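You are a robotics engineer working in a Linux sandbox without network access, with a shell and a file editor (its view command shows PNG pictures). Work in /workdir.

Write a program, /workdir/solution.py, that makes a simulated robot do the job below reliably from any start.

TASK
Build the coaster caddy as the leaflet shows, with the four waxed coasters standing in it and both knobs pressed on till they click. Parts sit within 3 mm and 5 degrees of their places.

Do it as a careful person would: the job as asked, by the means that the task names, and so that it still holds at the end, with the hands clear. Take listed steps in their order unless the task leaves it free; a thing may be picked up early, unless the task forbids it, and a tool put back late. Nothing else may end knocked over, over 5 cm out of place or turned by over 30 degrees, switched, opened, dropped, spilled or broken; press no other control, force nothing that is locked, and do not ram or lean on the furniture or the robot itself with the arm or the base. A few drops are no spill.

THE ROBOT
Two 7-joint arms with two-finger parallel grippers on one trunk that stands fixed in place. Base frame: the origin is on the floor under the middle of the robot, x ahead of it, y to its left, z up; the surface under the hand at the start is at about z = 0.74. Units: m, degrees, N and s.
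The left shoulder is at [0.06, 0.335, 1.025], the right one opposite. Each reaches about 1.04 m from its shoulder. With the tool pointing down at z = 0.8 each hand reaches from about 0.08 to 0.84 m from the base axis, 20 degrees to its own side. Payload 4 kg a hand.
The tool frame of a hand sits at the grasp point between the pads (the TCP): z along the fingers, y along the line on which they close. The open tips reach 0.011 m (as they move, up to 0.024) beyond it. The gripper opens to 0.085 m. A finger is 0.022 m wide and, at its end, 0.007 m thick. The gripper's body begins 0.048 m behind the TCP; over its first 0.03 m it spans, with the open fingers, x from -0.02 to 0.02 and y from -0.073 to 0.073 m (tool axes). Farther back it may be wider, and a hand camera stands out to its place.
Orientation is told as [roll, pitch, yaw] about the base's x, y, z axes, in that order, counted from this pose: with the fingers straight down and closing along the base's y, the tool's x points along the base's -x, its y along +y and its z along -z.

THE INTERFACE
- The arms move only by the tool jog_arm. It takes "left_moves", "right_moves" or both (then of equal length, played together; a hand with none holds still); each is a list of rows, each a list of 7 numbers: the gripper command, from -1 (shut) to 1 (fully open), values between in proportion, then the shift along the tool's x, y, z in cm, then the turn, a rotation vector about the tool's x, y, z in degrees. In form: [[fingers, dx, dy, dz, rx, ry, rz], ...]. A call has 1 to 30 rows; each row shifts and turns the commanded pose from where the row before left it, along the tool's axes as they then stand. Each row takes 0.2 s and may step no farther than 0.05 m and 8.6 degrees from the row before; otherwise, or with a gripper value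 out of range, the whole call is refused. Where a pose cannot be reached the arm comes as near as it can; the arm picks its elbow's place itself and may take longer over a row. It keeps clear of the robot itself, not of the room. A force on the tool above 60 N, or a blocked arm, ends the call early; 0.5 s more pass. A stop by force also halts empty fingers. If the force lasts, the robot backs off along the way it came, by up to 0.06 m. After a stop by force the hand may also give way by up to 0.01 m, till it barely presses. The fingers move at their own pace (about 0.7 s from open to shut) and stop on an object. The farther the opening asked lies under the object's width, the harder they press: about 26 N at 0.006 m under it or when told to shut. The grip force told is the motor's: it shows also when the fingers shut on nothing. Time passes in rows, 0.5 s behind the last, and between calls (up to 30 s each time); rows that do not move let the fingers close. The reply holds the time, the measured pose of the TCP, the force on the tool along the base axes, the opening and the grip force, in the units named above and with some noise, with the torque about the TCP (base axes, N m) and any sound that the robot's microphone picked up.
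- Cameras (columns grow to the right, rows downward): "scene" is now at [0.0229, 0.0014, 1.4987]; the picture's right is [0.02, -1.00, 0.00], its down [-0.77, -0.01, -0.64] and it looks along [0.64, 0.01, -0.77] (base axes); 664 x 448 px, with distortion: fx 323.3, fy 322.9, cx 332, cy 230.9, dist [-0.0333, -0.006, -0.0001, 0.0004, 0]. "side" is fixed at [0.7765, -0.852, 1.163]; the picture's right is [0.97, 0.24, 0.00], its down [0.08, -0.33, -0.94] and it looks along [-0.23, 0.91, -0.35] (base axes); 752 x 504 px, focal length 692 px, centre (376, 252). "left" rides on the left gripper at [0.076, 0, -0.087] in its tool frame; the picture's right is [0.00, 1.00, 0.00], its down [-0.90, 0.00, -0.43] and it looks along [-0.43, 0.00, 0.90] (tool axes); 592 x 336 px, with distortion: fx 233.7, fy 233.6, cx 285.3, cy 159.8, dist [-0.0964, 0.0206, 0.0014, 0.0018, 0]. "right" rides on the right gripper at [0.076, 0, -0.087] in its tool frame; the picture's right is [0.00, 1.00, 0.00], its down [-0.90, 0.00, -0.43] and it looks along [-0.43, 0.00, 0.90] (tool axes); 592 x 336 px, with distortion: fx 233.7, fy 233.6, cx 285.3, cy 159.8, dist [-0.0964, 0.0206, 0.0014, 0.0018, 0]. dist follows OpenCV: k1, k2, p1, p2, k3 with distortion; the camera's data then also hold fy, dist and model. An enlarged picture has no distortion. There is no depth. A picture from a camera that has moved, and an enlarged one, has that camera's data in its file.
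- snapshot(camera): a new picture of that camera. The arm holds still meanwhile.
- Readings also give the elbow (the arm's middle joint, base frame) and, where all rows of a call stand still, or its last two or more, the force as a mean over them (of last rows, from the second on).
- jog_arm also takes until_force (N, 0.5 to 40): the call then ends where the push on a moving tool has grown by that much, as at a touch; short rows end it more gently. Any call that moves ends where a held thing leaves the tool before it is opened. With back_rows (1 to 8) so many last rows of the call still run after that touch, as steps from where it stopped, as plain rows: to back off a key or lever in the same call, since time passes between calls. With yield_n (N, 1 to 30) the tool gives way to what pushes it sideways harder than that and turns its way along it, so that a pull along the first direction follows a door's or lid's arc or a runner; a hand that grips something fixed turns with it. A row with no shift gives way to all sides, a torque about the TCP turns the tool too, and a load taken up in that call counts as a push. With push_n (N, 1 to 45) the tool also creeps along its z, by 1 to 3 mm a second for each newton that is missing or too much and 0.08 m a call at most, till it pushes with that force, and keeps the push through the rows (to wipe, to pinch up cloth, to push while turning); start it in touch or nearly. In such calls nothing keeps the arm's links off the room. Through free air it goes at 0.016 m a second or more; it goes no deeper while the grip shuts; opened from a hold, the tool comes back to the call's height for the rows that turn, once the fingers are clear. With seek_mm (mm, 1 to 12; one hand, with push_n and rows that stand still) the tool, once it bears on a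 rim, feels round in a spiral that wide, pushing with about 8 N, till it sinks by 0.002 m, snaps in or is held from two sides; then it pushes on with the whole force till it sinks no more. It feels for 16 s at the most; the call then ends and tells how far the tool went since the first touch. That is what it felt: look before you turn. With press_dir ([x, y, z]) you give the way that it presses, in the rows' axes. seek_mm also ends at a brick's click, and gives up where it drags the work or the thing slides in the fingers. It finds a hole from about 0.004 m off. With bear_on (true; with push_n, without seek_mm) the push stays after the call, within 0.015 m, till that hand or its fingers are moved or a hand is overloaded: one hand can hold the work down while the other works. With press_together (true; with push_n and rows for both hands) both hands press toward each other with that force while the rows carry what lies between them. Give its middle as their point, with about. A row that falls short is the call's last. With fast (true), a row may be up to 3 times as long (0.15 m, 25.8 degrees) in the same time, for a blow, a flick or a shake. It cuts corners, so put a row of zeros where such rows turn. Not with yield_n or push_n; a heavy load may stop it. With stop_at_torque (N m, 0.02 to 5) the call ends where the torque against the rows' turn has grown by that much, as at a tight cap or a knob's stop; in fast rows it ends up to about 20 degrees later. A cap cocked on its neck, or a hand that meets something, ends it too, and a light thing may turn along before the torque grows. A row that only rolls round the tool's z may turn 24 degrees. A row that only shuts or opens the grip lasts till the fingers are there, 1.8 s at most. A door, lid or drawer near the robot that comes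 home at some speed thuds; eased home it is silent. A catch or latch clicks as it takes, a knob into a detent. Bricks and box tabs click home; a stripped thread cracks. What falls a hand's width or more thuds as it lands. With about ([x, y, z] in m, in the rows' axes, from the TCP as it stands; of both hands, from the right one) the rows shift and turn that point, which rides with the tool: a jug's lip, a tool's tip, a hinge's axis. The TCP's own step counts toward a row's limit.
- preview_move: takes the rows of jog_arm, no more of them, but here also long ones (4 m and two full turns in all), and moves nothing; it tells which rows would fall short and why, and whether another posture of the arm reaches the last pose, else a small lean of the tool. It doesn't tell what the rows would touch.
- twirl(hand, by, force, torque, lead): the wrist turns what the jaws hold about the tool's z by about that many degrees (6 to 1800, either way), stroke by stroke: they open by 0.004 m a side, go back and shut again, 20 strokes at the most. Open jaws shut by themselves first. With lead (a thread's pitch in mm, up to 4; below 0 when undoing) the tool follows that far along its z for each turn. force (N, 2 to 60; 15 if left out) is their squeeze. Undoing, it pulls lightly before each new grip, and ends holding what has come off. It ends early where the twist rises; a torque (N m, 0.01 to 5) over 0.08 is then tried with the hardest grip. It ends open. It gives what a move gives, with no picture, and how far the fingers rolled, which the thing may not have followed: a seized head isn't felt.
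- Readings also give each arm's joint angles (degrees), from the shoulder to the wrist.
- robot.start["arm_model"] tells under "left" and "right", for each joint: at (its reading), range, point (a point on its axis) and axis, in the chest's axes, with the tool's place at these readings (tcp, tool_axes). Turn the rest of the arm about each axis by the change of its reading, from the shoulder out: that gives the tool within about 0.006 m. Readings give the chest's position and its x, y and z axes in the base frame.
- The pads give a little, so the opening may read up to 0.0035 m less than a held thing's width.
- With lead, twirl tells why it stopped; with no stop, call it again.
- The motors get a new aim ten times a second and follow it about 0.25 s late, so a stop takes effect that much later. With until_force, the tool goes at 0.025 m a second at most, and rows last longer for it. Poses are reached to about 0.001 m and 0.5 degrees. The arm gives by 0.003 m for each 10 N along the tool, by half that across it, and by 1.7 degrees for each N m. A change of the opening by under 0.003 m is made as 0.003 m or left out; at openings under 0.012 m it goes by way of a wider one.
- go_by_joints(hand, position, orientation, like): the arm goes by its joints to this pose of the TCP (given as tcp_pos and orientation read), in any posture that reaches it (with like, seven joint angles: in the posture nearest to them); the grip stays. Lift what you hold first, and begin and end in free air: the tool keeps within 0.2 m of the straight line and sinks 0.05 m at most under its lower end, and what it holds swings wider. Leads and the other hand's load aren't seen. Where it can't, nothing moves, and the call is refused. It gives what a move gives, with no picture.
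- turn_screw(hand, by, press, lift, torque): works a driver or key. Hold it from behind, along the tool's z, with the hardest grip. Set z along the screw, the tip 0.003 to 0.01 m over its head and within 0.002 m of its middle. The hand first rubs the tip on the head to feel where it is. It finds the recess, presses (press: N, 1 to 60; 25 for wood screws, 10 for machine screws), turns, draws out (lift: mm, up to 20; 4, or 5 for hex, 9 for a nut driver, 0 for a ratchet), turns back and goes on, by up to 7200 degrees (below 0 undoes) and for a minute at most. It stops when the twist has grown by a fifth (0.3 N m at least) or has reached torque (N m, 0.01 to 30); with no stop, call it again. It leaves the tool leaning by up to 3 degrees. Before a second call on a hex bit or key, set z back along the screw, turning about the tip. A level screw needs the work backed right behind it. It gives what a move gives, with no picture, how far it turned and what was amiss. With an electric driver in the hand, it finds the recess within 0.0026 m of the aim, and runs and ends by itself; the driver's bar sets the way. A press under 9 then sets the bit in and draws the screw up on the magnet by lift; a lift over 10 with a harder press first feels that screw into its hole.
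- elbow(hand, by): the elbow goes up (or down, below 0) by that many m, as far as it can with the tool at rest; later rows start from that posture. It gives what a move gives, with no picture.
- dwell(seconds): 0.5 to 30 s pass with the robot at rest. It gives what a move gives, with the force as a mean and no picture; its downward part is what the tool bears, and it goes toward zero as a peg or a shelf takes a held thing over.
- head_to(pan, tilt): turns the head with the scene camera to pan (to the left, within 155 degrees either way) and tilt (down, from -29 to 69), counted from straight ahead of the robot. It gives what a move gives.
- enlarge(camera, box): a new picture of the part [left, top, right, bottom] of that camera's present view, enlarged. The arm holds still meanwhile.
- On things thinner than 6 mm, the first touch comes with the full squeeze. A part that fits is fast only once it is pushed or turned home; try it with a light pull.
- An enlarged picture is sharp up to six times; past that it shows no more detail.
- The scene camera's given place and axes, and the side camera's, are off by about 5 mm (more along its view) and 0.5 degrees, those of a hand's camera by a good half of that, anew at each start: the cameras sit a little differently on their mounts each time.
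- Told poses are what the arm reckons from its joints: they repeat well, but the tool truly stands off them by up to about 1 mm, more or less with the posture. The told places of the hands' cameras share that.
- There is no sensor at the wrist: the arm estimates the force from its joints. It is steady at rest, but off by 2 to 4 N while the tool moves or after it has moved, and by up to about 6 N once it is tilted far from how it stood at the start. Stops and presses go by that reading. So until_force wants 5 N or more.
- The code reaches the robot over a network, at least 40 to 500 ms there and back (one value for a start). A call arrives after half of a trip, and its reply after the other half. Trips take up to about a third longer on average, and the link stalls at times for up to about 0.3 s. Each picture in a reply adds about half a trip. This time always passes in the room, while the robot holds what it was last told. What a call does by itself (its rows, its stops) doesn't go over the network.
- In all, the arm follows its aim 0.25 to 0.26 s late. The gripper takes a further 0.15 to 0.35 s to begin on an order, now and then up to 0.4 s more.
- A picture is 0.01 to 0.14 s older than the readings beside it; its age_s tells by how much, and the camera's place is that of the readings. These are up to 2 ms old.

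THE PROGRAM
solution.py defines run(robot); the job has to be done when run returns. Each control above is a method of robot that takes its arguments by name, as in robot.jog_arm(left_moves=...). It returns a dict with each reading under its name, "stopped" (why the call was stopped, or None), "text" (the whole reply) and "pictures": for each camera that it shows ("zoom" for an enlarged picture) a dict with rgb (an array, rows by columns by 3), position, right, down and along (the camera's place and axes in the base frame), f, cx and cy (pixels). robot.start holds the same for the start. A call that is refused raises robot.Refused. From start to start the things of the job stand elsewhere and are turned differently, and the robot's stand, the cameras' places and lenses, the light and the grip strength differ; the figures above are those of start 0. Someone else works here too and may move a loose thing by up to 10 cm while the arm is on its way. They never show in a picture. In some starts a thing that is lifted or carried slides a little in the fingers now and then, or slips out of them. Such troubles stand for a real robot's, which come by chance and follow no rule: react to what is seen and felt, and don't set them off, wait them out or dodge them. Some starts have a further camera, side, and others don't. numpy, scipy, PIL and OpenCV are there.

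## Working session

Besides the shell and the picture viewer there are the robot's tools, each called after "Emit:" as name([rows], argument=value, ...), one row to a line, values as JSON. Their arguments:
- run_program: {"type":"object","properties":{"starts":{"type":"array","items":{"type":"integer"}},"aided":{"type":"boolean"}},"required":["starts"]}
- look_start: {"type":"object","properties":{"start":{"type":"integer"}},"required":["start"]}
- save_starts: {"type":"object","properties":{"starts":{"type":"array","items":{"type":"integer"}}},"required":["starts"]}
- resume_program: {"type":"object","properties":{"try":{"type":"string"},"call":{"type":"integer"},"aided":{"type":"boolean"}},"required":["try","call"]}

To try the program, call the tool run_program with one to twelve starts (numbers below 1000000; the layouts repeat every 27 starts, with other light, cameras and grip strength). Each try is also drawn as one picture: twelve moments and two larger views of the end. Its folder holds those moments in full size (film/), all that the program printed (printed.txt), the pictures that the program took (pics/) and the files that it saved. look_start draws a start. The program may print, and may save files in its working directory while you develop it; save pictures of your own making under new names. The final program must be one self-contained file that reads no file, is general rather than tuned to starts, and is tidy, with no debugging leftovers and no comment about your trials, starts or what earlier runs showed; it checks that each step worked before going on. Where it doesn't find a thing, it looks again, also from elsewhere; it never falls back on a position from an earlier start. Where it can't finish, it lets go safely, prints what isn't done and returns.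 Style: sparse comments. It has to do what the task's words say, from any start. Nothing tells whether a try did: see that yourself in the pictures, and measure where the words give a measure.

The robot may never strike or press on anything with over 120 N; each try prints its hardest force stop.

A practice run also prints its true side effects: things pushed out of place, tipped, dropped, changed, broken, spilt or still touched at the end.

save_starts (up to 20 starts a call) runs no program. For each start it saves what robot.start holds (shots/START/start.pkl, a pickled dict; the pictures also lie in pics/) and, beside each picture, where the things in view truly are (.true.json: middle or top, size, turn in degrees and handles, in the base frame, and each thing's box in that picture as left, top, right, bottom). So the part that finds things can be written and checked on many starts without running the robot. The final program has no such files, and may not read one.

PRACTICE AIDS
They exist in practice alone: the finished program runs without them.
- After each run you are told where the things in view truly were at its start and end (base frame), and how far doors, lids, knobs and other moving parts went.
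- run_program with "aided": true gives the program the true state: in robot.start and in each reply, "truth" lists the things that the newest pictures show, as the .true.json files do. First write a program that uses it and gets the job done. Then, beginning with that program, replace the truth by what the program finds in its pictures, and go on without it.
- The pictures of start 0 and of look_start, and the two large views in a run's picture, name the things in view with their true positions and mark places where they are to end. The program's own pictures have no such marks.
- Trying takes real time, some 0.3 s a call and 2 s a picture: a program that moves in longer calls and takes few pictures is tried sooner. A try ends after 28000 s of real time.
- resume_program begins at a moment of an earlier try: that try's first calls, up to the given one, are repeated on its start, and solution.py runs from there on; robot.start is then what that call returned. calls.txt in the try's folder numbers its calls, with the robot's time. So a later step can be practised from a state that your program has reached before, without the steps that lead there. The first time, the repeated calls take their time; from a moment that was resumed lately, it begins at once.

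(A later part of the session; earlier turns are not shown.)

```bash
cd /workdir; cat dev/p4_kit.py
```

```text
# ---------------------------------------------------------------- the steps of the leaflet

@dataclass(eq=False)
class Grip:
    cost: float
    width: float
    T: np.ndarray  # the tool in the frame of the held part
    rock: np.ndarray = field(default_factory=pose)  # how the part tips as the fingers close
    down: np.ndarray = field(default_factory=pose)  # how the part is turned when it is set down
    play: float = 0.016  # the fingers come this much wider


class Drag(Grip):
    """Finger tips set on a part's top, to slide it over the bench."""


class Pivot(Grip):
    """Shut fingers against the near side of a flat part, to turn it up against a holder's side."""
    BITE = 0.004

    def __init__(self, part, wall, along, turned, cost):
        _, thick, length = np.ptp(part.kind.shape.points(), axis=0)
        x, y, _ = apply(inverse(wall), part.middle())
        self.out = wall[:3, 1]
        self.stood = wall @ pose((x, thick / 2, 0), 180 * (part.T[2, 1] > 0))
        angles = np.linspace(90, RANDOM.uniform(2.5, 4.5), 28)  # it falls upright by itself, but tips if pushed too far
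        tips = [apply(wall @ leaning(thick, angle), (along, thick / 2, length - self.BITE)) for angle in angles]
        self.way = [touching(wall @ turned, tip, -unit(self.out + UP)) for tip in tips]
        start = shifted(self.way[0], (y - length / 2 + self.BITE + 0.01) * self.out)
        super().__init__(cost, 0.0, inverse(part.T) @ start, play=0.0)


def leaning(thick, angle):
    """How a part that stands against a wall moves as it leans out, with its foot in the corner."""
    return pose((0, thick * sine(90 - angle), 0), roll=-angle) @ pose((0, -thick, 0))


@dataclass(eq=False)
class Kind:
    name: str
    wood: str
    seats: list  # on the base
    hover: float  # this far over its seat it is still free
    gates: dict  # heights over the seat (mm) where it may catch, with its play there in x and y (mm)
    grips: list
    spare_grips: list = field(default_factory=list)  # to move it when it has fallen over or lies in a tight place
    turns: tuple = (0, 180)
    tilts: tuple = (0,)
    way_in: tuple = ((0, 0, 0),)  # at a height (mm): its shift (mm) and its slope toward the leading end
    rest: float = 0.0  # it is let go this far over its seat; heights count from there
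    slide: float = 6.0  # it still goes in after sliding this far in the fingers (mm)
    pivots: tuple = ()  # if it has fallen flat: how far inside a holder's corner it may be stood up (mm)

    @property
    def shape(self):
        return SHAPES[self.name]


def grip_at(width, x, z, yaw, lean, roll=0, best=0, cost=0.0):
    """The grip with the middle of the finger tips at x, z (mm) of a part."""
    T = pose(yaw=yaw) @ tool((x * MM, 0, z * MM), 0, lean)
    rock = pose((0, 0, 0.011), roll=roll) @ pose((0, 0, -0.011))
    return Grip(cost + abs(lean - best) / 40 + 0.3 * (lean < 0) + abs(roll) / 10, width * MM, shifted(T, -TIP * T[:3, 2]), rock)


def sine(angle):
    return np.sin(np.radians(angle))


def low_grips(width, floor, yaws, shifts=(0,), rolls=(0,), leans=(0, 12, 24, 36, -12, -24, -36)):
    return [grip_at(width, x + 3 * sine(lean), floor + 8 * abs(sine(lean)) + 12 * abs(sine(roll)), yaw, lean, roll, cost=abs(x) / 60)
            for yaw, x, roll, lean in product(yaws, shifts, rolls, leans)]


def side_grips(width, places, cost=0.0):
    return [grip_at(width, side * x, z, yaw, side * lean, best=side * 45, cost=cost)
            for (x, z, lean), side, yaw in product(places, (1, -1), (90, 270))]


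def lying(grips, *ways):
    """The same grips from above on a part that lies in these ways."""
    return [replace(grip, T=inverse(way) @ grip.T, down=way) for way in ways for grip in grips]


def toppling(width, height, *ways):
    """Grips on a part that stands in one of these wrong ways, to let it fall on its side."""
    grips = lying(low_grips(width, height - 8, (0, 180), leans=(0, 12, -12)), *ways)
    return [replace(grip, down=pose(roll=roll) @ grip.down) for grip in grips for roll in (35, -35)]


END = Kind("end piece", "pale", [pose((x * MM, 0, 0), 90) for x in (-66, 66)], 0.030, {13.5: (0.9, 0.7)},
           [grip_at(12, 20 * sine(lean), 99, yaw, lean) for yaw in (0, 180) for lean in (0, 12, 22, 32, -12, -22, -32)]
           + side_grips(30, [(-4.5, 115, 30), (-2.8, 117, 45), (-0.5, 122, 60)], 2.0),
           side_grips(30, [(2, 124, 75), (4.5, 124, 88)], 2.0)
           + [grip for width, z in ((30, 124), (9, 145), (50, -12.5))
              for grip in lying(low_grips(width, 2, (0, 180)), *(pose((-z * MM, 0, 0.006), s * 90, roll=s * 90) for s in (1, -1)))])
# A rail is laid in the slots a little to one end, then pushed along till its notches drop.
RAIL = Kind("rail", "walnut", [pose((0, y * MM, 0.016)) for y in (-55, 55)], 0.030, {12.5: (9, 0.6)},
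            low_grips(10, 5, (0, 180), (0, -25, 25), (0, -9, 9, -18, 18)),
            lying(low_grips(22, 2, (0, 180), (0, -40, 40), (0, -9, 9)), *(pose((0, s * 0.011, 0.005), roll=s * 90) for s in (1, -1)))
            + toppling(10, 22, pose((0, 0, 0.022), roll=180)),
            way_in=((0, 4, 0),), rest=0.008, pivots=(-25, -5))
# A coaster's gripped corner goes in first and leans on the groove's end, so that the far corner clears.
COASTER = Kind("coaster", "pale", [pose((x * MM, 0, -0.014), 90) for x in (-39, -13, 13, 39)], 0.070,
               {55: (2.0, 9), 17: (1.8, 0.45), 11.5: (1.5, 0.6)},
               [grip_at(15, x, 80, yaw, lean, best=20) for yaw in (0, 180)
                for x, lean in ((-33, 30), (-35, 20), (-36, 10), (0, 0), (33, -30), (35, -20))],
               lying([grip_at(15, x, 81, yaw, lean, cost=0.3) for yaw in (0, 180) for x, lean in
                      ((0, 0), (-25, 0), (25, 0), (-35, 20), (35, -20), (-34, 45), (34, -45))],
                     *(pose((0, 0, 0.0475), pitch=a) @ pose((0, 0, -0.0475)) for a in (0, 90, 180, 270))),
               way_in=((4, 1, 0), (9.5, 1.6, 3), (12.6, 1.6, 3.5), (14.6, -1.6, 3.5), (24, -1.6, 3.5), (48, 0.2, 3.5)),
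               tilts=(0, -2, 2), slide=2.0, pivots=(10, 30, 50, 70))
BAR = Kind("handle bar", "walnut", [pose((0, 0, 0.132))], 0.040, {22: (1.0, 1.0)}, low_grips(26, 2.5, (0, 180), (0, -25, 25)),
           toppling(12, 26, *(pose((0, s * 0.006, 0.013), roll=s * 90) for s in (1, -1))))
KNOB = Kind("knob", "walnut", [pose((x * MM, 0, 0.144)) for x in (-66, 66)], 0.034, {10: (0.8, 0.8)},
            low_grips(20, 4, range(0, 360, 30)),
            side_grips(20, [(0, 9.5, 45), (2, 11, 60)]) + low_grips(20, 7, range(0, 360, 10), (-5, 5), leans=(0, 6, -6)),
            turns=tuple(range(0, 360, 30)), slide=3.5)
STEPS = [END, RAIL, COASTER, BAR, KNOB]
LOW_THINGS = slab(rectangle(-100, 1400, -900, 900), 700, TABLE / MM + 12)
HOLDERS = {"rack": (COASTER, [pose((0, y * MM, -0.015)) for y in (-69, -23, 23, 69)]),
           "stand": (END, [pose((0, y * MM, 0)) for y in (-32, 32)])}


@dataclass(eq=False)
class Part:
    kind: Kind
    T: np.ndarray
    rough: bool = True
    stray: bool = False  # no longer as it was laid out
    slides: int = 0
    clicked: bool = False

    def placed(self):
        return self.kind.shape.moved(self.T)

    def middle(self):
        return apply(self.T, self.kind.shape.middle())

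    def upright_grips(self):
        return [grip for grip in self.kind.grips + self.kind.spare_grips if grip.down[2, 2] > 0.9]

    def flat_grips(self):
        return [grip for grip in self.kind.spare_grips if grip.down[2, 2] <= 0.9]

    def drags(self):
        axis = abs(self.T[2, :3]).argmax()
        normal, thick = self.T[:3, axis] * np.sign(self.T[2, axis]), np.ptp(self.kind.shape.points(), axis=0)[axis]
        top = self.middle() + normal * thick / 2
        flat = pose(top) @ turning(normal, UP) @ pose(-top) @ self.T
        along, placed = np.degrees(np.arctan2(flat[1, 0], flat[0, 0])), self.kind.shape.moved(flat)
        for opening, yaw, lean in product((0.07, 0.03, 0.0), range(0, 360, 15), (0, 20)):
            T = tool(top, along + yaw, lean) @ pose((0, 0, -finger_length(opening)))
            tips = top + np.outer((1, -1), T[:3, 1]) * (opening / 2 + 0.003) - 0.002 * UP
            if thick < 0.03 and normal[2] > 0.75 and placed.distance(tips).max() < 0:
                yield Drag(lean / 40 - 15 * opening, opening, inverse(flat) @ T, inverse(self.T) @ flat, pose(yaw=-along) @ flat, 0.0)


def settled(kind, T):
    """A found pose, turned the most upright among like ones, and squared up if it lies on something level."""
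    middle = pose(kind.shape.middle())
    alike = {COASTER: [pose(pitch=a) for a in (0, 90, 180, 270)], BAR: [pose(), pose(roll=180)],
             KNOB: [pose(yaw=a) for a in range(360)]}.get(kind, [pose()])
    C = max((T @ middle @ R for R in alike), key=lambda C: C[2, 2] + 0.01 * C[2, 1])
    axis = np.abs(C[2, :3]).argmax()
    squared = shifted(turning(C[:3, axis] * np.sign(C[2, axis]), UP) @ shifted(C, -C[:3, 3]), C[:3, 3]) @ inverse(middle)
    if kind.shape.apart(squared, C @ inverse(middle)) < 0.0035:
        for level in (TABLE, TABLE + 0.02, TABLE + 0.0055):
            drop = level - kind.shape.bottom(squared)
            if abs(drop) < 0.003:
                return raised(squared, drop)
    return C @ inverse(middle)


class Bench:
    """What is known of the things on the bench."""

    def __init__(self):
        self.base = None
        self.rough = {"base", "rack", "stand"}
        self.fixed = {}
        self.row = None  # the frame of the line of holders
        self.keep_off = Shape()
        self.unsure = Shape()  # where a lost part may be
        self.loose = []
        self.fitted = []  # parts with their poses on the base

    def caddy(self, wood=None):
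        parts = total(part.placed() for part in self.fitted if wood in (None, part.kind.wood))
        return parts if wood == "walnut" else SHAPES["base"] + parts

    def free_seats(self, kind):
        taken = [part.T for part in self.fitted if part.kind is kind]
        return [S for S in kind.seats if all(gap(S, T)[0] > 0.005 for T in taken)]

    def loose_ones(self, kind):
        return [part for part in self.loose if part.kind is kind]

    def missing(self, kind):
        return len(self.free_seats(kind)) - len(self.loose_ones(kind))

    def things(self, *without):
        """The shapes of all that is known, but for those parts and names."""
        shapes = [SHAPES[name].moved(T) for name, T in self.fixed.items() if name not in without]
        shapes += [part.placed() for part in self.loose if part not in without]
        if self.base is not None and "base" not in without:
            shapes.append(self.caddy().moved(self.base))
        return total(shapes)

    def obstacles(self):
        return self.things() + self.keep_off + self.unsure + LOW_THINGS

    def off_bench(self, points):
        """How far these points lie outside the part of the bench that belongs to this job."""
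        u, v, _ = np.moveaxis(apply(inverse(self.row), points), -1, 0)
        return np.max([-0.535 - u, u - 0.22, -0.235 - v, v - 0.25], 0)

    def free_places(self, part, down, margin):
        """Poses for a part that lies as given, well on the bench and clear of things."""
        ground = Relief(self.row, self.off_bench, (self.things(part) + self.keep_off, margin))
        spots = apply(self.row, MM * np.array(list(product(range(-490, 140, 20), range(-180, 120, 20), [0]))))
        places = []
        for turned in (pose(yaw=heading(self.row) + yaw) @ down for yaw in range(0, 360, 30)):
            points = spots[:, None] + apply(turned, part.kind.shape.points())
            free = (ground.top[(*np.moveaxis(ground.cells(points), -1, 0),)] < TABLE).all(1) & (self.off_bench(points).max(1) < 0.03)
            places += [shifted(turned, spot) for spot in spots[free]]
        return places

    def walls(self):
        """The holders' sides: frames with x along their foot and y outward, each with half its length."""
        for name, quarter in product(HOLDERS, range(4)):
            half, out = np.roll(SHAPES[name].points().max(0)[:2], quarter)
            yield self.fixed[name] @ pose(yaw=90 * quarter) @ pose((0, out, -0.02)), half - 0.005

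    def wall_places(self, kind, down):
        """The poses of a part that lies as given, next to a holder and ready to be stood up against it."""
        length = np.ptp(kind.shape.points()[:, 2])
        places = [wall @ pose((side * (half - inside * MM), length / 2 + 0.005, 0), yaw) @ down
                  for (wall, half), inside, side, yaw in product(self.walls(), kind.pivots, (1, -1), range(0, 360, 90))]
        return [P for P in places if any(self.walls_at(kind, P))]

    def walls_at(self, kind, T):
        """The walls against which a part that lies at T can be stood up, each with the place to push at."""
        thick = np.ptp(kind.shape.points()[:, 1])
        for wall, half in self.walls():
            points = apply(inverse(wall) @ T, kind.shape.points())
            (left, off, _), (right, _, top) = np.maximum(points.min(0), -half), np.minimum(points.max(0), half)
            if (kind.pivots and -0.004 < off < 0.016 and right - left > 0.04 and top < thick + 0.004
                    and settled(kind, wall @ inverse(wall @ leaning(thick, 90)) @ T)[2, 2] > 0.98):
                yield wall, (left + right) / 2

    def relief(self, *without):
        exact = [name for name in ("base", "rack", "stand") if name not in self.rough]
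        racked = [part for part in self.loose if part.kind.wood == "pale" and not part.rough]
        others = [item for item in (*self.fixed, "base", *self.loose) if item not in exact + racked]
        return Relief(pose((*self.base[:2, 3], 0), heading(self.base)), self.off_bench, (self.things(*others, *without), 0.007),
                      (self.things(*exact, *racked, *without) + self.keep_off + LOW_THINGS, 0.02))

    def room(self, T, opening, *without):
        """How much room the hand has at T and on its way up, told up to 12 mm."""
        hands = [hand_shape(opening).moved(drawn_back(T, z)) for z in (0, 0.015, 0.035, 0.06, 0.1, 0.15)]
        if hands[0].points()[:, 2].min() < TABLE:
            return -1.0
        things = self.things(*without)
        return min(min(clearance(hand, things, 0.012), 0.008 + 0.3 * clearance(hand, self.keep_off, 0.014)) for hand in hands)

    # -------- from the head's picture

    def lay_out(self, picture):
        """Finds the base, the holders with their parts, and the leaflet."""
        self.base, self.fixed, self.loose = None, {}, []
        if not self.find_base(picture):
            return False
        for name, (kind, slots) in HOLDERS.items():
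            body = total(kind.shape.moved(S) for S in slots)
            found = detect(picture, SHAPES[name] + body, kind.wood, pose((0, 0, TABLE + 0.02)), self.things(), body)
            if not found:
                return False
            self.fixed[name] = found.T
            self.loose += [Part(kind, found.T @ S) for S in slots]
        along = self.fixed["stand"][:3, 3] - self.fixed["rack"][:3, 3]
        for part in self.loose:
            if part.T[:3, 1] @ along > 0:  # the cork faces away from the stand
                part.T = part.T @ pose(yaw=180)
        self.row = row = pose((*self.fixed["stand"][:2, 3], TABLE), np.degrees(np.arctan2(along[1], along[0])))
        self.fixed["leaflet"] = search(picture, SHAPES["leaflet"], row @ pose((-0.225, 0.103, 0)), 0.09, 6,
                                       self.things(), 0.004)[1]
        # Beyond the stand are the hoses, valves and sign of another job; behind the bench is a wall.
        zones = [(165, 500, -220, 50, 16), (160, 500, 50, 200, 130), (190, 500, 160, 200, 420), (-600, 500, 320, 360, 600)]
        self.keep_off = total(slab(rectangle(*zone[:4]), 0, zone[4]) for zone in zones).moved(row)
        return True

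    def find_base(self, picture):
        found = detect(picture, self.caddy(), "pale", pose((0, 0, TABLE + 0.02)), self.things("base"), SHAPES["base"],
                       360 if self.fitted else 180)
        if found and self.base is not None and not self.fitted and gap(found.T, self.base)[1] > 90:
            found.T = found.T @ pose(yaw=180)
        if found:
            self.base = found.T
        return bool(found)

    def find_loose(self, picture, rough, kinds=(BAR, RAIL, KNOB)):
        for kind in kinds:
            for _ in range(self.missing(kind)):
                found = detect(picture, kind.shape, kind.wood, pose((0, 0, TABLE)), self.things(), turn=6 if kind is KNOB else 180)
                if not found:
                    break
                self.loose.append(Part(kind, found.T, rough))

    def unexplained(self, picture, kind):
        """The two places where the most of this kind's wood shows though nothing known is there."""
        places = BENCH[self.off_bench(BENCH) < 0]
        known = 1 - picture.without(np.ones(picture.size[::-1], np.float32), self.things())
        size = int(0.02 / picture.pixel_size(self.base[:3, 3])) | 1
        image = cv2.blur(picture.woods[kind.wood] * (1 - cv2.dilate(known, np.ones((size, size)))), (size, size))
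        scores, found = likeness(picture, image, 0.01 * UP[None], places), []
        while len(found) < 2 and scores.max() > 0.1:
            found.append(places[scores.argmax()] + 0.02 * UP)
            scores[norm(places - found[-1]) < 0.12] = 0
        return found

    # -------- from the hands' pictures

    def check_base(self, picture, screens=Shape()):
        """Follows the caddy; False if it should show there and doesn't."""
        screens = screens + self.things("base")
        if len(picture.visible(self.caddy().moved(self.base), screens)) < 80:
            return True
        for span in (0.025,) if "base" in self.rough else (0.0, 0.025):
            found = refit(picture, self.caddy(), self.base, screens, span, 6)
            if found.support > 0.5:
                self.base = found.T
                self.rough.discard("base")
                return True
        return self.find_base(picture)

    def check_holders(self, picture):
        for name, (kind, _) in HOLDERS.items():
            T = self.fixed[name]
            parts = [part for part in self.loose_ones(kind) if part.rough]
            shape = SHAPES[name] + total(part.placed() for part in parts).moved(inverse(T))
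            screens = self.things(name, *parts)
            if name in self.rough and len(picture.visible(shape.moved(T), screens)) > 150:
                found = refit(picture, shape, T, screens, 0.022, 4)
                if found.support > 0.5:
                    self.fixed[name] = found.T
                    self.rough.discard(name)
                    for part in parts:
                        part.T, part.rough = found.T @ inverse(T) @ part.T, False

    def check_part(self, picture, part):
        screens = self.things(part)
        ways = [part.T] + [part.T @ pose((0, 0, 0.022), roll=180)] * (part.kind is RAIL and part.stray)
        tries = [refit(picture, part.kind.shape, T, screens, span, 0 if part.kind is KNOB else 8) for T in ways for span in (0.0, 0.025)]
        found = max(tries, key=lambda guess: guess.match)
        if found.seen > 8 and found.support * wood_share(picture, found.placed(), part.kind.wood, screens) > 0.42:
            part.T, part.rough = found.T, False
            return True
        return False

    def lies_down(self, picture, knob):
        """Whether a knob that has passed for upright fits the picture better on its side."""
        lying = [knob.T @ pose((0, 0, 0.01), yaw, 90) @ pose((0, 0, -0.011)) for yaw in range(0, 360, 20)]
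        matches = [refit(picture, knob.kind.shape, T, self.things(knob), 0.006, 10).match for T in [knob.T] + lying]
        return knob.T[2, 2] > 0.9 and np.argmax(matches) > 0

    def update(self, picture, wanted=None):
        """Follows all that the picture shows well, and drops what is no longer there."""
        self.check_holders(picture)
        base_seen = self.check_base(picture)
        for part in list(self.loose):
            if part is wanted or (part.kind.wood == "walnut" and shown(picture, part.placed(), self.things(part)) > 0.8):
                if not self.check_part(picture, part):
                    self.loose.remove(part)
        self.find_loose(picture, False)
        return base_seen

    def resting_poses(self, kind, spot, count=120000):
        """Many ways in which a part might have come to rest near a spot."""
        angles = RANDOM.uniform(-180, 180, (count, 3))
        level = RANDOM.random((count, 2)) < 0.6
        angles[:, :2] = np.where(level, np.round(angles[:, :2] / 90) * 90, angles[:, :2])
        angles[:, 1] *= np.where(RANDOM.random(count) < 0.8, 0.15 * ~level[:, 1], 1.0)
        poses = np.tile(np.eye(4), (count, 1, 1))
        poses[:, :3, :3] = Rotation.from_euler("xyz", angles, degrees=True).as_matrix()
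        poses[:, :2, 3] = spot[:2] + RANDOM.normal(0, 0.06, (count, 2)) - (poses[:, :2, :3] @ kind.shape.middle())
        ground = Relief(pose(spot), self.off_bench, (self.things("leaflet"), 0))
        lifts = []
        for point in RANDOM.permutation(kind.shape.marks["at"])[:60]:
            at = poses[:, :3, :3] @ point + poses[:, :3, 3]
            lifts.append(np.maximum(ground.top[(*ground.cells(at).T,)], TABLE) - at[:, 2])
        poses[:, 2, 3] = np.max(lifts, 0)
        homes = [self.base @ S for S in self.free_seats(kind)]
        homes += [self.fixed[name] @ S for name, (held, slots) in HOLDERS.items() if held is kind for S in slots]
        return np.array([*poses, *(raised(T, z) for T in homes for z in np.arange(0, 0.03, 0.004))])

    def find_stray(self, pictures, kind, spot):
        """Finds a part however it lies near this spot, and notes it as loose, or as fitted if it is in its seat."""
        other_wood = [part for part in self.loose if part.kind.wood != kind.wood]
        same_wood = self.things(*self.fixed, "base", *other_wood) + self.caddy(kind.wood).moved(self.base)
        found = locate(pictures, kind.shape, kind.wood, self.resting_poses(kind, spot), self.things(), same_wood)
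        borne = found.placed().points()[:, 2].min() < TABLE + 0.01 or clearance(found.placed(), self.things("leaflet")) < 0.008
        if found.score < 0.1 or not borne:  # the leaflet shows such parts too
            return False
        T = found.T
        if kind is COASTER:
            front, back = (0.3 if amount is None else amount for amount in engraving(pictures, T, self.things()))
            T = T @ pose(yaw=180 * (back > front))
        T, self.unsure = settled(kind, T), Shape()
        for S, turn in product(self.free_seats(kind), (0, 180)):
            seat = S @ pose(yaw=heading(inverse(self.base @ S) @ T) if kind is KNOB else turn)
            if kind.shape.apart(self.base @ seat, T) < 0.0035:
                self.fitted.append(Part(kind, seat))
                return True
        self.loose.append(Part(kind, T, False, True))
        return True
```

```bash
cd /workdir; sed -n 1,360p dev/p5_job.py
```

```text
# ---------------------------------------------------------------- the job

HEADS = [dict(pan=-8, tilt=56), dict(pan=5, tilt=50), dict(pan=-20, tilt=62)]


class Odds:
    """Where an opening may lie (mm), judged by the touches that have missed it."""
    GRID = np.moveaxis(np.indices((71, 71)), 0, -1) * 0.2 - 7

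    def __init__(self, about, play):
        self.about, self.play = about, np.array(play)
        self.chance = sum(share / size ** 2 * np.exp(-0.5 * (norm(self.GRID) / size) ** 2) for share, size in ((0.85, 0.9), (0.15, 2.4)))

    def missed(self, at):
        self.chance *= 1 - 0.9 * np.prod(ramp(abs(self.GRID + self.about - at) - self.play, 0.3, -0.3), -1)

    def best(self):
        hit = ndimage.gaussian_filter(ndimage.uniform_filter(self.chance, (self.play * 10).astype(int) | 1, mode="constant"), 2)
        return self.about + self.GRID[np.unravel_index((hit * (1 - 1e-3 * norm(self.GRID))).argmax(), hit.shape)]


@dataclass
class Plan:
    arm: Arm
    part: Part
    grip: Grip
    cost: float
    seat: np.ndarray = None  # the part on the base; None if it is only to be set down elsewhere
    put: np.ndarray = None  # the tool's pose as it sets it down
    tilt: float = 0.0
    lead: float = 1.0  # the part's leading end
    G: np.ndarray = None  # the part in the tool frame, while it is held
    width: float = 0.0
    watch: Watch = None
    slid: bool = False

    def take(self):
        return self.part.T @ self.grip.rock @ self.grip.T

    def opening(self):
        return self.grip.width + self.grip.play

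    def held(self):
        return self.arm.T @ self.G

    def squared(self):
        """The held part in the tool frame, as flat jaws leave it."""
        G = turning(self.G[:3, :3] @ self.grip.T[:3, 1], (0, 1, 0)) @ self.G
        G[:3, 3] = self.G[0, 3], -G[1, :3] @ self.grip.T[:3, 3], self.G[2, 3]
        return G

    def load(self):
        """The part in the tool frame; if it has slid, in all the ways that it may hang."""
        shape = self.part.kind.shape.moved(inverse(self.grip.T) if self.G is None else self.G)
        if not self.slid:
            return shape
        pad, down = pose((0, 0, 0.014)), -UP @ self.arm.T[:3, :3]
        x, _, z = shape.middle() - pad[:3, 3]
        swing = 2 * wrap(np.degrees(np.arctan2(down[0], down[2]) - np.arctan2(x, z)))
        return total(shape.moved(pose(0.008 * down) @ pad @ pose(pitch=a) @ inverse(pad)) for a in np.linspace(0, swing, 5))

    def way_in(self, height):
        """The part's pose in the frame of its seat, at this height."""
        heights, *values = np.transpose(self.part.kind.way_in)
        shift, slope = (self.lead * np.interp(height / MM, heights, v) for v in values)
        return pose((shift * MM, 0, height + self.part.kind.rest), 0, slope, self.tilt)


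class Job:
    def __init__(self, robot):
        self.robot = robot
        self.failures = (Trouble, robot.Refused)
        self.arms = [Arm(robot, side) for side in ("left", "right")]
        self.bench = Bench()
        self.holding = None  # the plan of the part in a hand
        self.spot = None  # where the part in work was last known
        self.tried = []  # the arms and grips used since a part was last fitted

    # -------- moving

    def route(self, arm, B, margin=0.03):
        """A path for the open hand that rises no higher than it must and ends straight over B."""
        obstacles, hand = self.bench.obstacles(), hand_shape(OPEN)
        way = [arm.aim] + arm.sweep(arm.aim, B)
        need = []
        for T in way:
            while clearance(hand.moved(T), obstacles, margin) < margin:
                T = raised(T, 0.015)
            need.append(T[2, 3])
        need = np.minimum(np.maximum.accumulate(need), np.maximum.accumulate(need[::-1])[::-1])
        way = [raised(T, z - T[2, 3]) for T, z in zip(way, ndimage.maximum_filter1d(need, 3))]
        return line(arm.aim, way[0], 0.02), paced(way, margin + 0.005)

    def make_way(self, arm):
        for other in self.arms:
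            if other is not arm:
                self.park(other)
        self.untangle(arm)

    def untangle(self, arm):
        """Brings an arm that has wound up back to its usual posture, high over the bench."""
        if arm.tangled():
            reach = wrist(arm.aim) - arm.shoulder
            arm.follow([shifted(arm.aim, 0.04 * unit(UP + unit(reach * (1, 1, 0)) * np.sign(0.5 - norm(reach))))])
            for path in self.route(arm, arm.home):
                arm.follow(path)
            if arm.T[2, 3] < 1.06:
                raise Trouble(f"the {arm.side} arm is stuck")
            arm.go_home()

    def way_to(self, arm, B, onward=()):
        """A route to over B that the arm can follow, as well as these poses after it; or None."""
        for margin in (0.03, 0.012):
            rise, across = self.route(arm, B, margin)
            if arm.can_follow(rise + across + list(onward)):
                return rise, across
        return None

    def can_travel(self, arm, B, onward=()):
        self.make_way(arm)
        return self.way_to(arm, B, onward) is not None

    def travel(self, arm, B, command=1.0):
        rise, across = self.way_to(arm, B) or self.route(arm, B)
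        self.move(arm, rise)
        arm.command = command
        self.move(arm, across)

    def move(self, arm, path, **options):
        stopped = arm.follow(path, **options)
        self.check_hold()
        if stopped:
            raise Trouble(f"the {arm.side} hand was stopped: {stopped}")

    def park(self, arm):
        if gap(arm.T, arm.rest)[0] < 0.03:
            return
        if self.bench.row is None:
            up = raised(arm.aim, max(0.0, 1.08 - arm.T[2, 3]))
            self.move(arm, line(arm.aim, up, 0.03) + arm.sweep(up, arm.rest))
        else:
            self.untangle(arm)
            self.travel(arm, arm.rest)

    def check_hold(self):
        plan = self.holding
        if plan:
            self.spot = apply(plan.held(), plan.part.kind.shape.middle())
            if plan.part.kind is END and 0.006 < plan.arm.width < plan.width - 0.002:
                plan.G, plan.width, plan.slid = inverse(plan.arm.T) @ raised(plan.held(), -0.04), plan.arm.width, True
                raise Trouble("the end piece slid down to its peg")
            if plan.arm.width < plan.width - 0.005:
                self.holding = None
                raise Trouble(f"the {plan.part.kind.name} slipped out")

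    # -------- looking

    def overview(self, head):
        for arm in self.arms:
            self.park(arm)
        self.robot.head_to(**head)
        whole = Picture(self.robot.snapshot(camera="scene")["pictures"]["scene"])
        corners = whole.project(np.array([(0.18, 0.38, TABLE), (0.18, -0.6, TABLE), (0.8, 0.45, 1.03), (0.95, -0.5, 1.0)]))
        box = np.clip([corners.min(0), corners.max(0)], 0, whole.size).astype(int).ravel().tolist()
        return Picture(self.robot.enlarge(camera="scene", box=box)["pictures"]["zoom"])

    def survey(self):
        for arm in self.arms:
            arm.calibrate(self.robot.start["pictures"][arm.side])
        for picture in map(self.overview, HEADS):
            if self.bench.lay_out(picture):
                self.bench.find_loose(picture, True)
                return
        raise Trouble("the kit wasn't found")

    def look_round(self, spot):
        """Pictures of a spot from four sides."""
        arm = self.arms[int(spot[1] < 0.03)]
        things, obstacles = self.bench.things(), self.bench.obstacles()
        near = spot + 0.02 * (np.indices((3, 3, 2)).reshape(3, -1).T - (1, 1, 0))
        near = near[things.distance(near) > 0]
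        views = []
        for yaw, lean in product(np.arange(0, 360, 30) + RANDOM.uniform(0, 30), (0, 15, 30)):
            for back in np.arange(0.11, 0.33, 0.03):
                T = tool(spot, yaw, lean) @ pose((0, 0, -back))
                if clearance(hand_shape(OPEN).moved(T), obstacles) >= 0.03:
                    eye = apply(T, CAMERA[:3, 3])
                    hidden = np.any([solid.hides(near, eye) for solid in things.solids], 0).sum() / 18
                    views.append((2 * arm.strain(T) ** 2 + 3 * back + 2 * hidden - lean / 100 + RANDOM.uniform(0, 0.2), T, unit(eye - spot)))
                    break
        pictures, sides = [], []
        while views and len(pictures) < 4:
            alike = [max([np.exp(-(norm(side - other) / 0.6) ** 2) for other in sides], default=0) for _, _, side in views]
            _, T, side = views.pop(np.argmin([view[0] + 2 * a for view, a in zip(views, alike)]))
            if self.can_travel(arm, T):
                self.travel(arm, T)
                pictures.append(arm.look())
                sides.append(side)
        return pictures

    def look_near(self, kind, spot):
        self.bench.unsure = column(spot, 0.12, spot[2] + kind.shape.reach())
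        pictures = self.look_round(np.r_[spot[:2], min(spot[2], TABLE + 0.05)])
        if not all([self.bench.check_base(picture) for picture in pictures]):
            self.look_for_base()
        return len(pictures) > 1 and self.bench.find_stray(pictures, kind, spot)

    def look_all_over(self, kind, head):
        picture, before = self.overview(head), self.bench.missing(kind)
        self.bench.find_loose(picture, True)
        spots = self.bench.unexplained(picture, kind) + [self.bench.base[:3, 3] + 0.03 * UP]
        return self.bench.missing(kind) < before or any(self.look_near(kind, spot) for spot in spots)

    def look_for(self, kind):
        """Looks for a missing part where it was last, then all over the bench, and all that again if need be."""
        found = any((self.spot is not None and self.look_near(kind, self.spot)) or self.look_all_over(kind, head) for head in HEADS)
        self.spot = None
        if not found:
            raise Lost(f"the {kind.name} wasn't found")

    def look_for_base(self):
        if not any(self.bench.find_base(picture) for picture in map(self.overview, HEADS)):
            raise Trouble("the base wasn't found")
        self.bench.rough.add("base")

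    def sight(self, plan):
        """Checks the held part and measures it against the caddy, in one picture."""
        arm, part = plan.arm, plan.part
        picture = arm.look()
        self.check_hold()
        if part.slides < 3 and plan.watch.slid(picture, part.kind.slide):
            plan.slid, part.slides = True, part.slides + 1
            raise Trouble(f"the {part.kind.name} slid in the fingers")
        held = Guess(part.kind.shape.moved(plan.G), arm.T, spread(0, 0.4, 0, 0.3, 0, 0.3))
        plan.G = inverse(arm.T) @ fit([picture], held, self.bench.things(), 0.002).T @ plan.G
        if not self.bench.check_base(picture, part.kind.shape.moved(plan.held())):
            raise Trouble("the caddy isn't where it was")

    # -------- planning

    def seat_choices(self, kind):
        seats = self.bench.free_seats(kind)
        done = [part.T for part in self.bench.fitted if part.kind is kind]
        if kind is COASTER:  # along the row, all facing one way
            seats = [min(seats, key=lambda S: min(gap(S, T)[0] for T in done))] if done else [seats[0], seats[-1]]
        far = max(seats, key=lambda S: gap(self.bench.base @ S, self.bench.fixed["stand"])[0])
        for S, turn, tilt in product(seats, kind.turns, kind.tilts):
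            seat = S @ pose(yaw=turn)
            if not (kind is COASTER and done and gap(seat, done[0])[1] > 90):
                yield seat, tilt, 1.0 * (kind is END and S is not far) + abs(tilt) / 20

    def goal(self, plan):
        """The tool's pose with the part in its seat."""
        return self.bench.base @ plan.seat @ pose(roll=plan.tilt) @ plan.grip.T

    def takes(self, part, grips):
        for arm, grip in product(self.arms, grips):
            plan = Plan(arm, part, grip, grip.cost)
            T = plan.take()
            if T[2, 2] < -0.35 and arm.lifting_strain(T) <= 1.1:
                plan.cost += 0.7 * self.tried.count((arm, grip))
                plan.cost += arm.lifting_strain(T) ** 2 + gap(arm.T, T)[0] / 2 + abs(arm.winding(T) - 180 + arm.joints[6]) / 900
                yield plan

    def roomy(self, plans):
        """The cheapest of these plans that leave the hand room, with the cost of their tightness."""
        rooms, best = {}, []
        for plan in sorted(plans, key=lambda plan: plan.cost):
            if len(best) >= 6 and plan.cost > sorted(p.cost for p in best)[5]:
                break
            if plan.grip not in rooms:
                rooms[plan.grip] = self.bench.room(plan.take(), plan.opening(), plan.part)
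            if rooms[plan.grip] > 0.0005:
                room = 0.012 if plan.seat is None else self.bench.room(self.goal(plan), plan.grip.width + 0.004, plan.part)
                plan.cost += 3 * (1 - rooms[plan.grip] / 0.012) ** 2 + 3 * (1 - room / 0.012) ** 2
                best += [plan] if room > -0.004 * (plan.part.kind is COASTER) else []  # its neighbour tips aside
        return sorted(best, key=lambda plan: plan.cost)

    def plans(self, part):
        """The ways to fit this part."""
        found = []
        for start, (seat, tilt, cost) in product(self.takes(part, part.kind.grips), self.seat_choices(part.kind)):
            plan, arm = replace(start, seat=seat, tilt=tilt, lead=np.sign(start.grip.T[0, 3] + 1e-6)), start.arm
            put = self.goal(plan)
            strain = arm.lifting_strain(put)
            plan.cost += cost + strain ** 2 + abs(arm.winding(put) - arm.winding(plan.take())) / 600
            found += [plan] if strain <= 1.1 else []
        return self.roomy(found)

    def carry_way(self, plan, A, B):
        return plan.arm.lowest_way(A, B, hand_shape(plan.grip.width), plan.load(), self.bench.relief(plan.part), plan.G is not None)

    def seat_plan(self, parts):
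        routed = []
        for plan in sorted((plan for part in parts for plan in self.plans(part)), key=lambda plan: plan.cost)[:12]:
            if len(routed) >= 3 and plan.cost + 0.3 > min(other.cost for other, _ in routed):
                break
            on, _, toll = self.carry_way(plan, plan.take(), raised(self.goal(plan), plan.part.kind.hover + plan.part.kind.rest))
            plan.cost += 2 * max(map(plan.arm.strain, on)) ** 2 + toll / 3
            routed.append((plan, on))
        for plan, on in sorted(routed, key=lambda pair: pair[0].cost):
            if self.can_travel(plan.arm, drawn_back(plan.take(), 0.06), [plan.take()] + on + [self.goal(plan)]):
                return plan
        return None

    def as_if(self, part, T, planner):
        """What a planner would give if the part lay at T."""
        before, part.T = part.T, settled(part.kind, T)
        found = planner(part)
        part.T = before
        return found

    def upright_takes(self, part):
        return self.roomy(self.takes(part, part.upright_grips()))

    def pivots(self, part):
        """The ways to stand this part up where it lies."""
        grips = [Pivot(part, wall, along, pose(roll=-away) @ pose(pitch=aside) @ tool((0, 0, 0), yaw), abs(aside) / 50 + 0.3 * (yaw % 180 == 0))
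                 for wall, along in self.bench.walls_at(part.kind, part.T)
                 for yaw, away, aside in product(range(0, 360, 90), (4, 14), (0, 20, -20))]
        things, found = self.bench.things(part) + self.bench.keep_off, []
        for plan in self.roomy(self.takes(part, grips)):
            way = plan.grip.way[::9]
            if all(plan.arm.lifting_strain(T) < 1 and clearance(hand_shape(0.0).moved(T), things, 0.002) > 0.001 for T in way):
                found.append(plan)
        return found if found and self.as_if(part, found[0].grip.stood, self.upright_takes) else []

    def pivot_plan(self, parts):
        for plan in sorted((plan for part in parts for plan in self.pivots(part)), key=lambda plan: plan.cost):
            way = [plan.take()] + plan.grip.way
            if self.can_travel(plan.arm, drawn_back(way[0], 0.06), way + [raised(way[-1], 0.08)]):
                return plan
        return None

    def next_plans(self, part):
        """The ways to fit this part, or to stand it up if it has fallen over."""
        return self.plans(part) or self.pivots(part)

    def drag_way(self, plan, B):
        """The tool's level way to over B, straight or along the bench's front; None if something would be met."""
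        A, row, shares = plan.take(), self.bench.row, np.linspace(0, 1, 17)
        things, part, hand = self.bench.things(plan.part), plan.part.placed().moved(inverse(A)), hand_shape(plan.opening())
        least = clearance(part.moved(A), things, 0.004) - 0.001
        turns = plan.arm.turns(A, B, shares, False)
        if gap(*turns[:2])[1] > 100 / 16:
            return None
        B = raised(B, (A - B)[2, 3])
        for lane in (None, -0.12, -0.14, -0.16, -0.18, -0.2):
            a, b = (T if lane is None else shifted(T, row[:3, 1] * (lane - apply(inverse(row), T[:3, 3])[1])) for T in (A, B))
            way = line(A, a, 0.01) + [shifted(R, (a + s * (b - a))[:3, 3]) for R, s in zip(turns, shares)] + line(b, B, 0.01)
            if all(clearance(part.moved(T), things, 0.004) > least for T in way):
                return [A] + way if all(clearance(hand.moved(T), things, 0.004) > 0 for T in way) else None
        return None

    def free_spots(self, plan, onward):
        """The handiest places to set the part down from which that planner gets on; each with the tool's pose and way there."""
        arm, part, bench, dragged = plan.arm, plan.part, self.bench, isinstance(plan.grip, Drag)
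        A, G = (plan.take(), inverse(plan.grip.T)) if plan.G is None else (arm.aim, plan.G)
```

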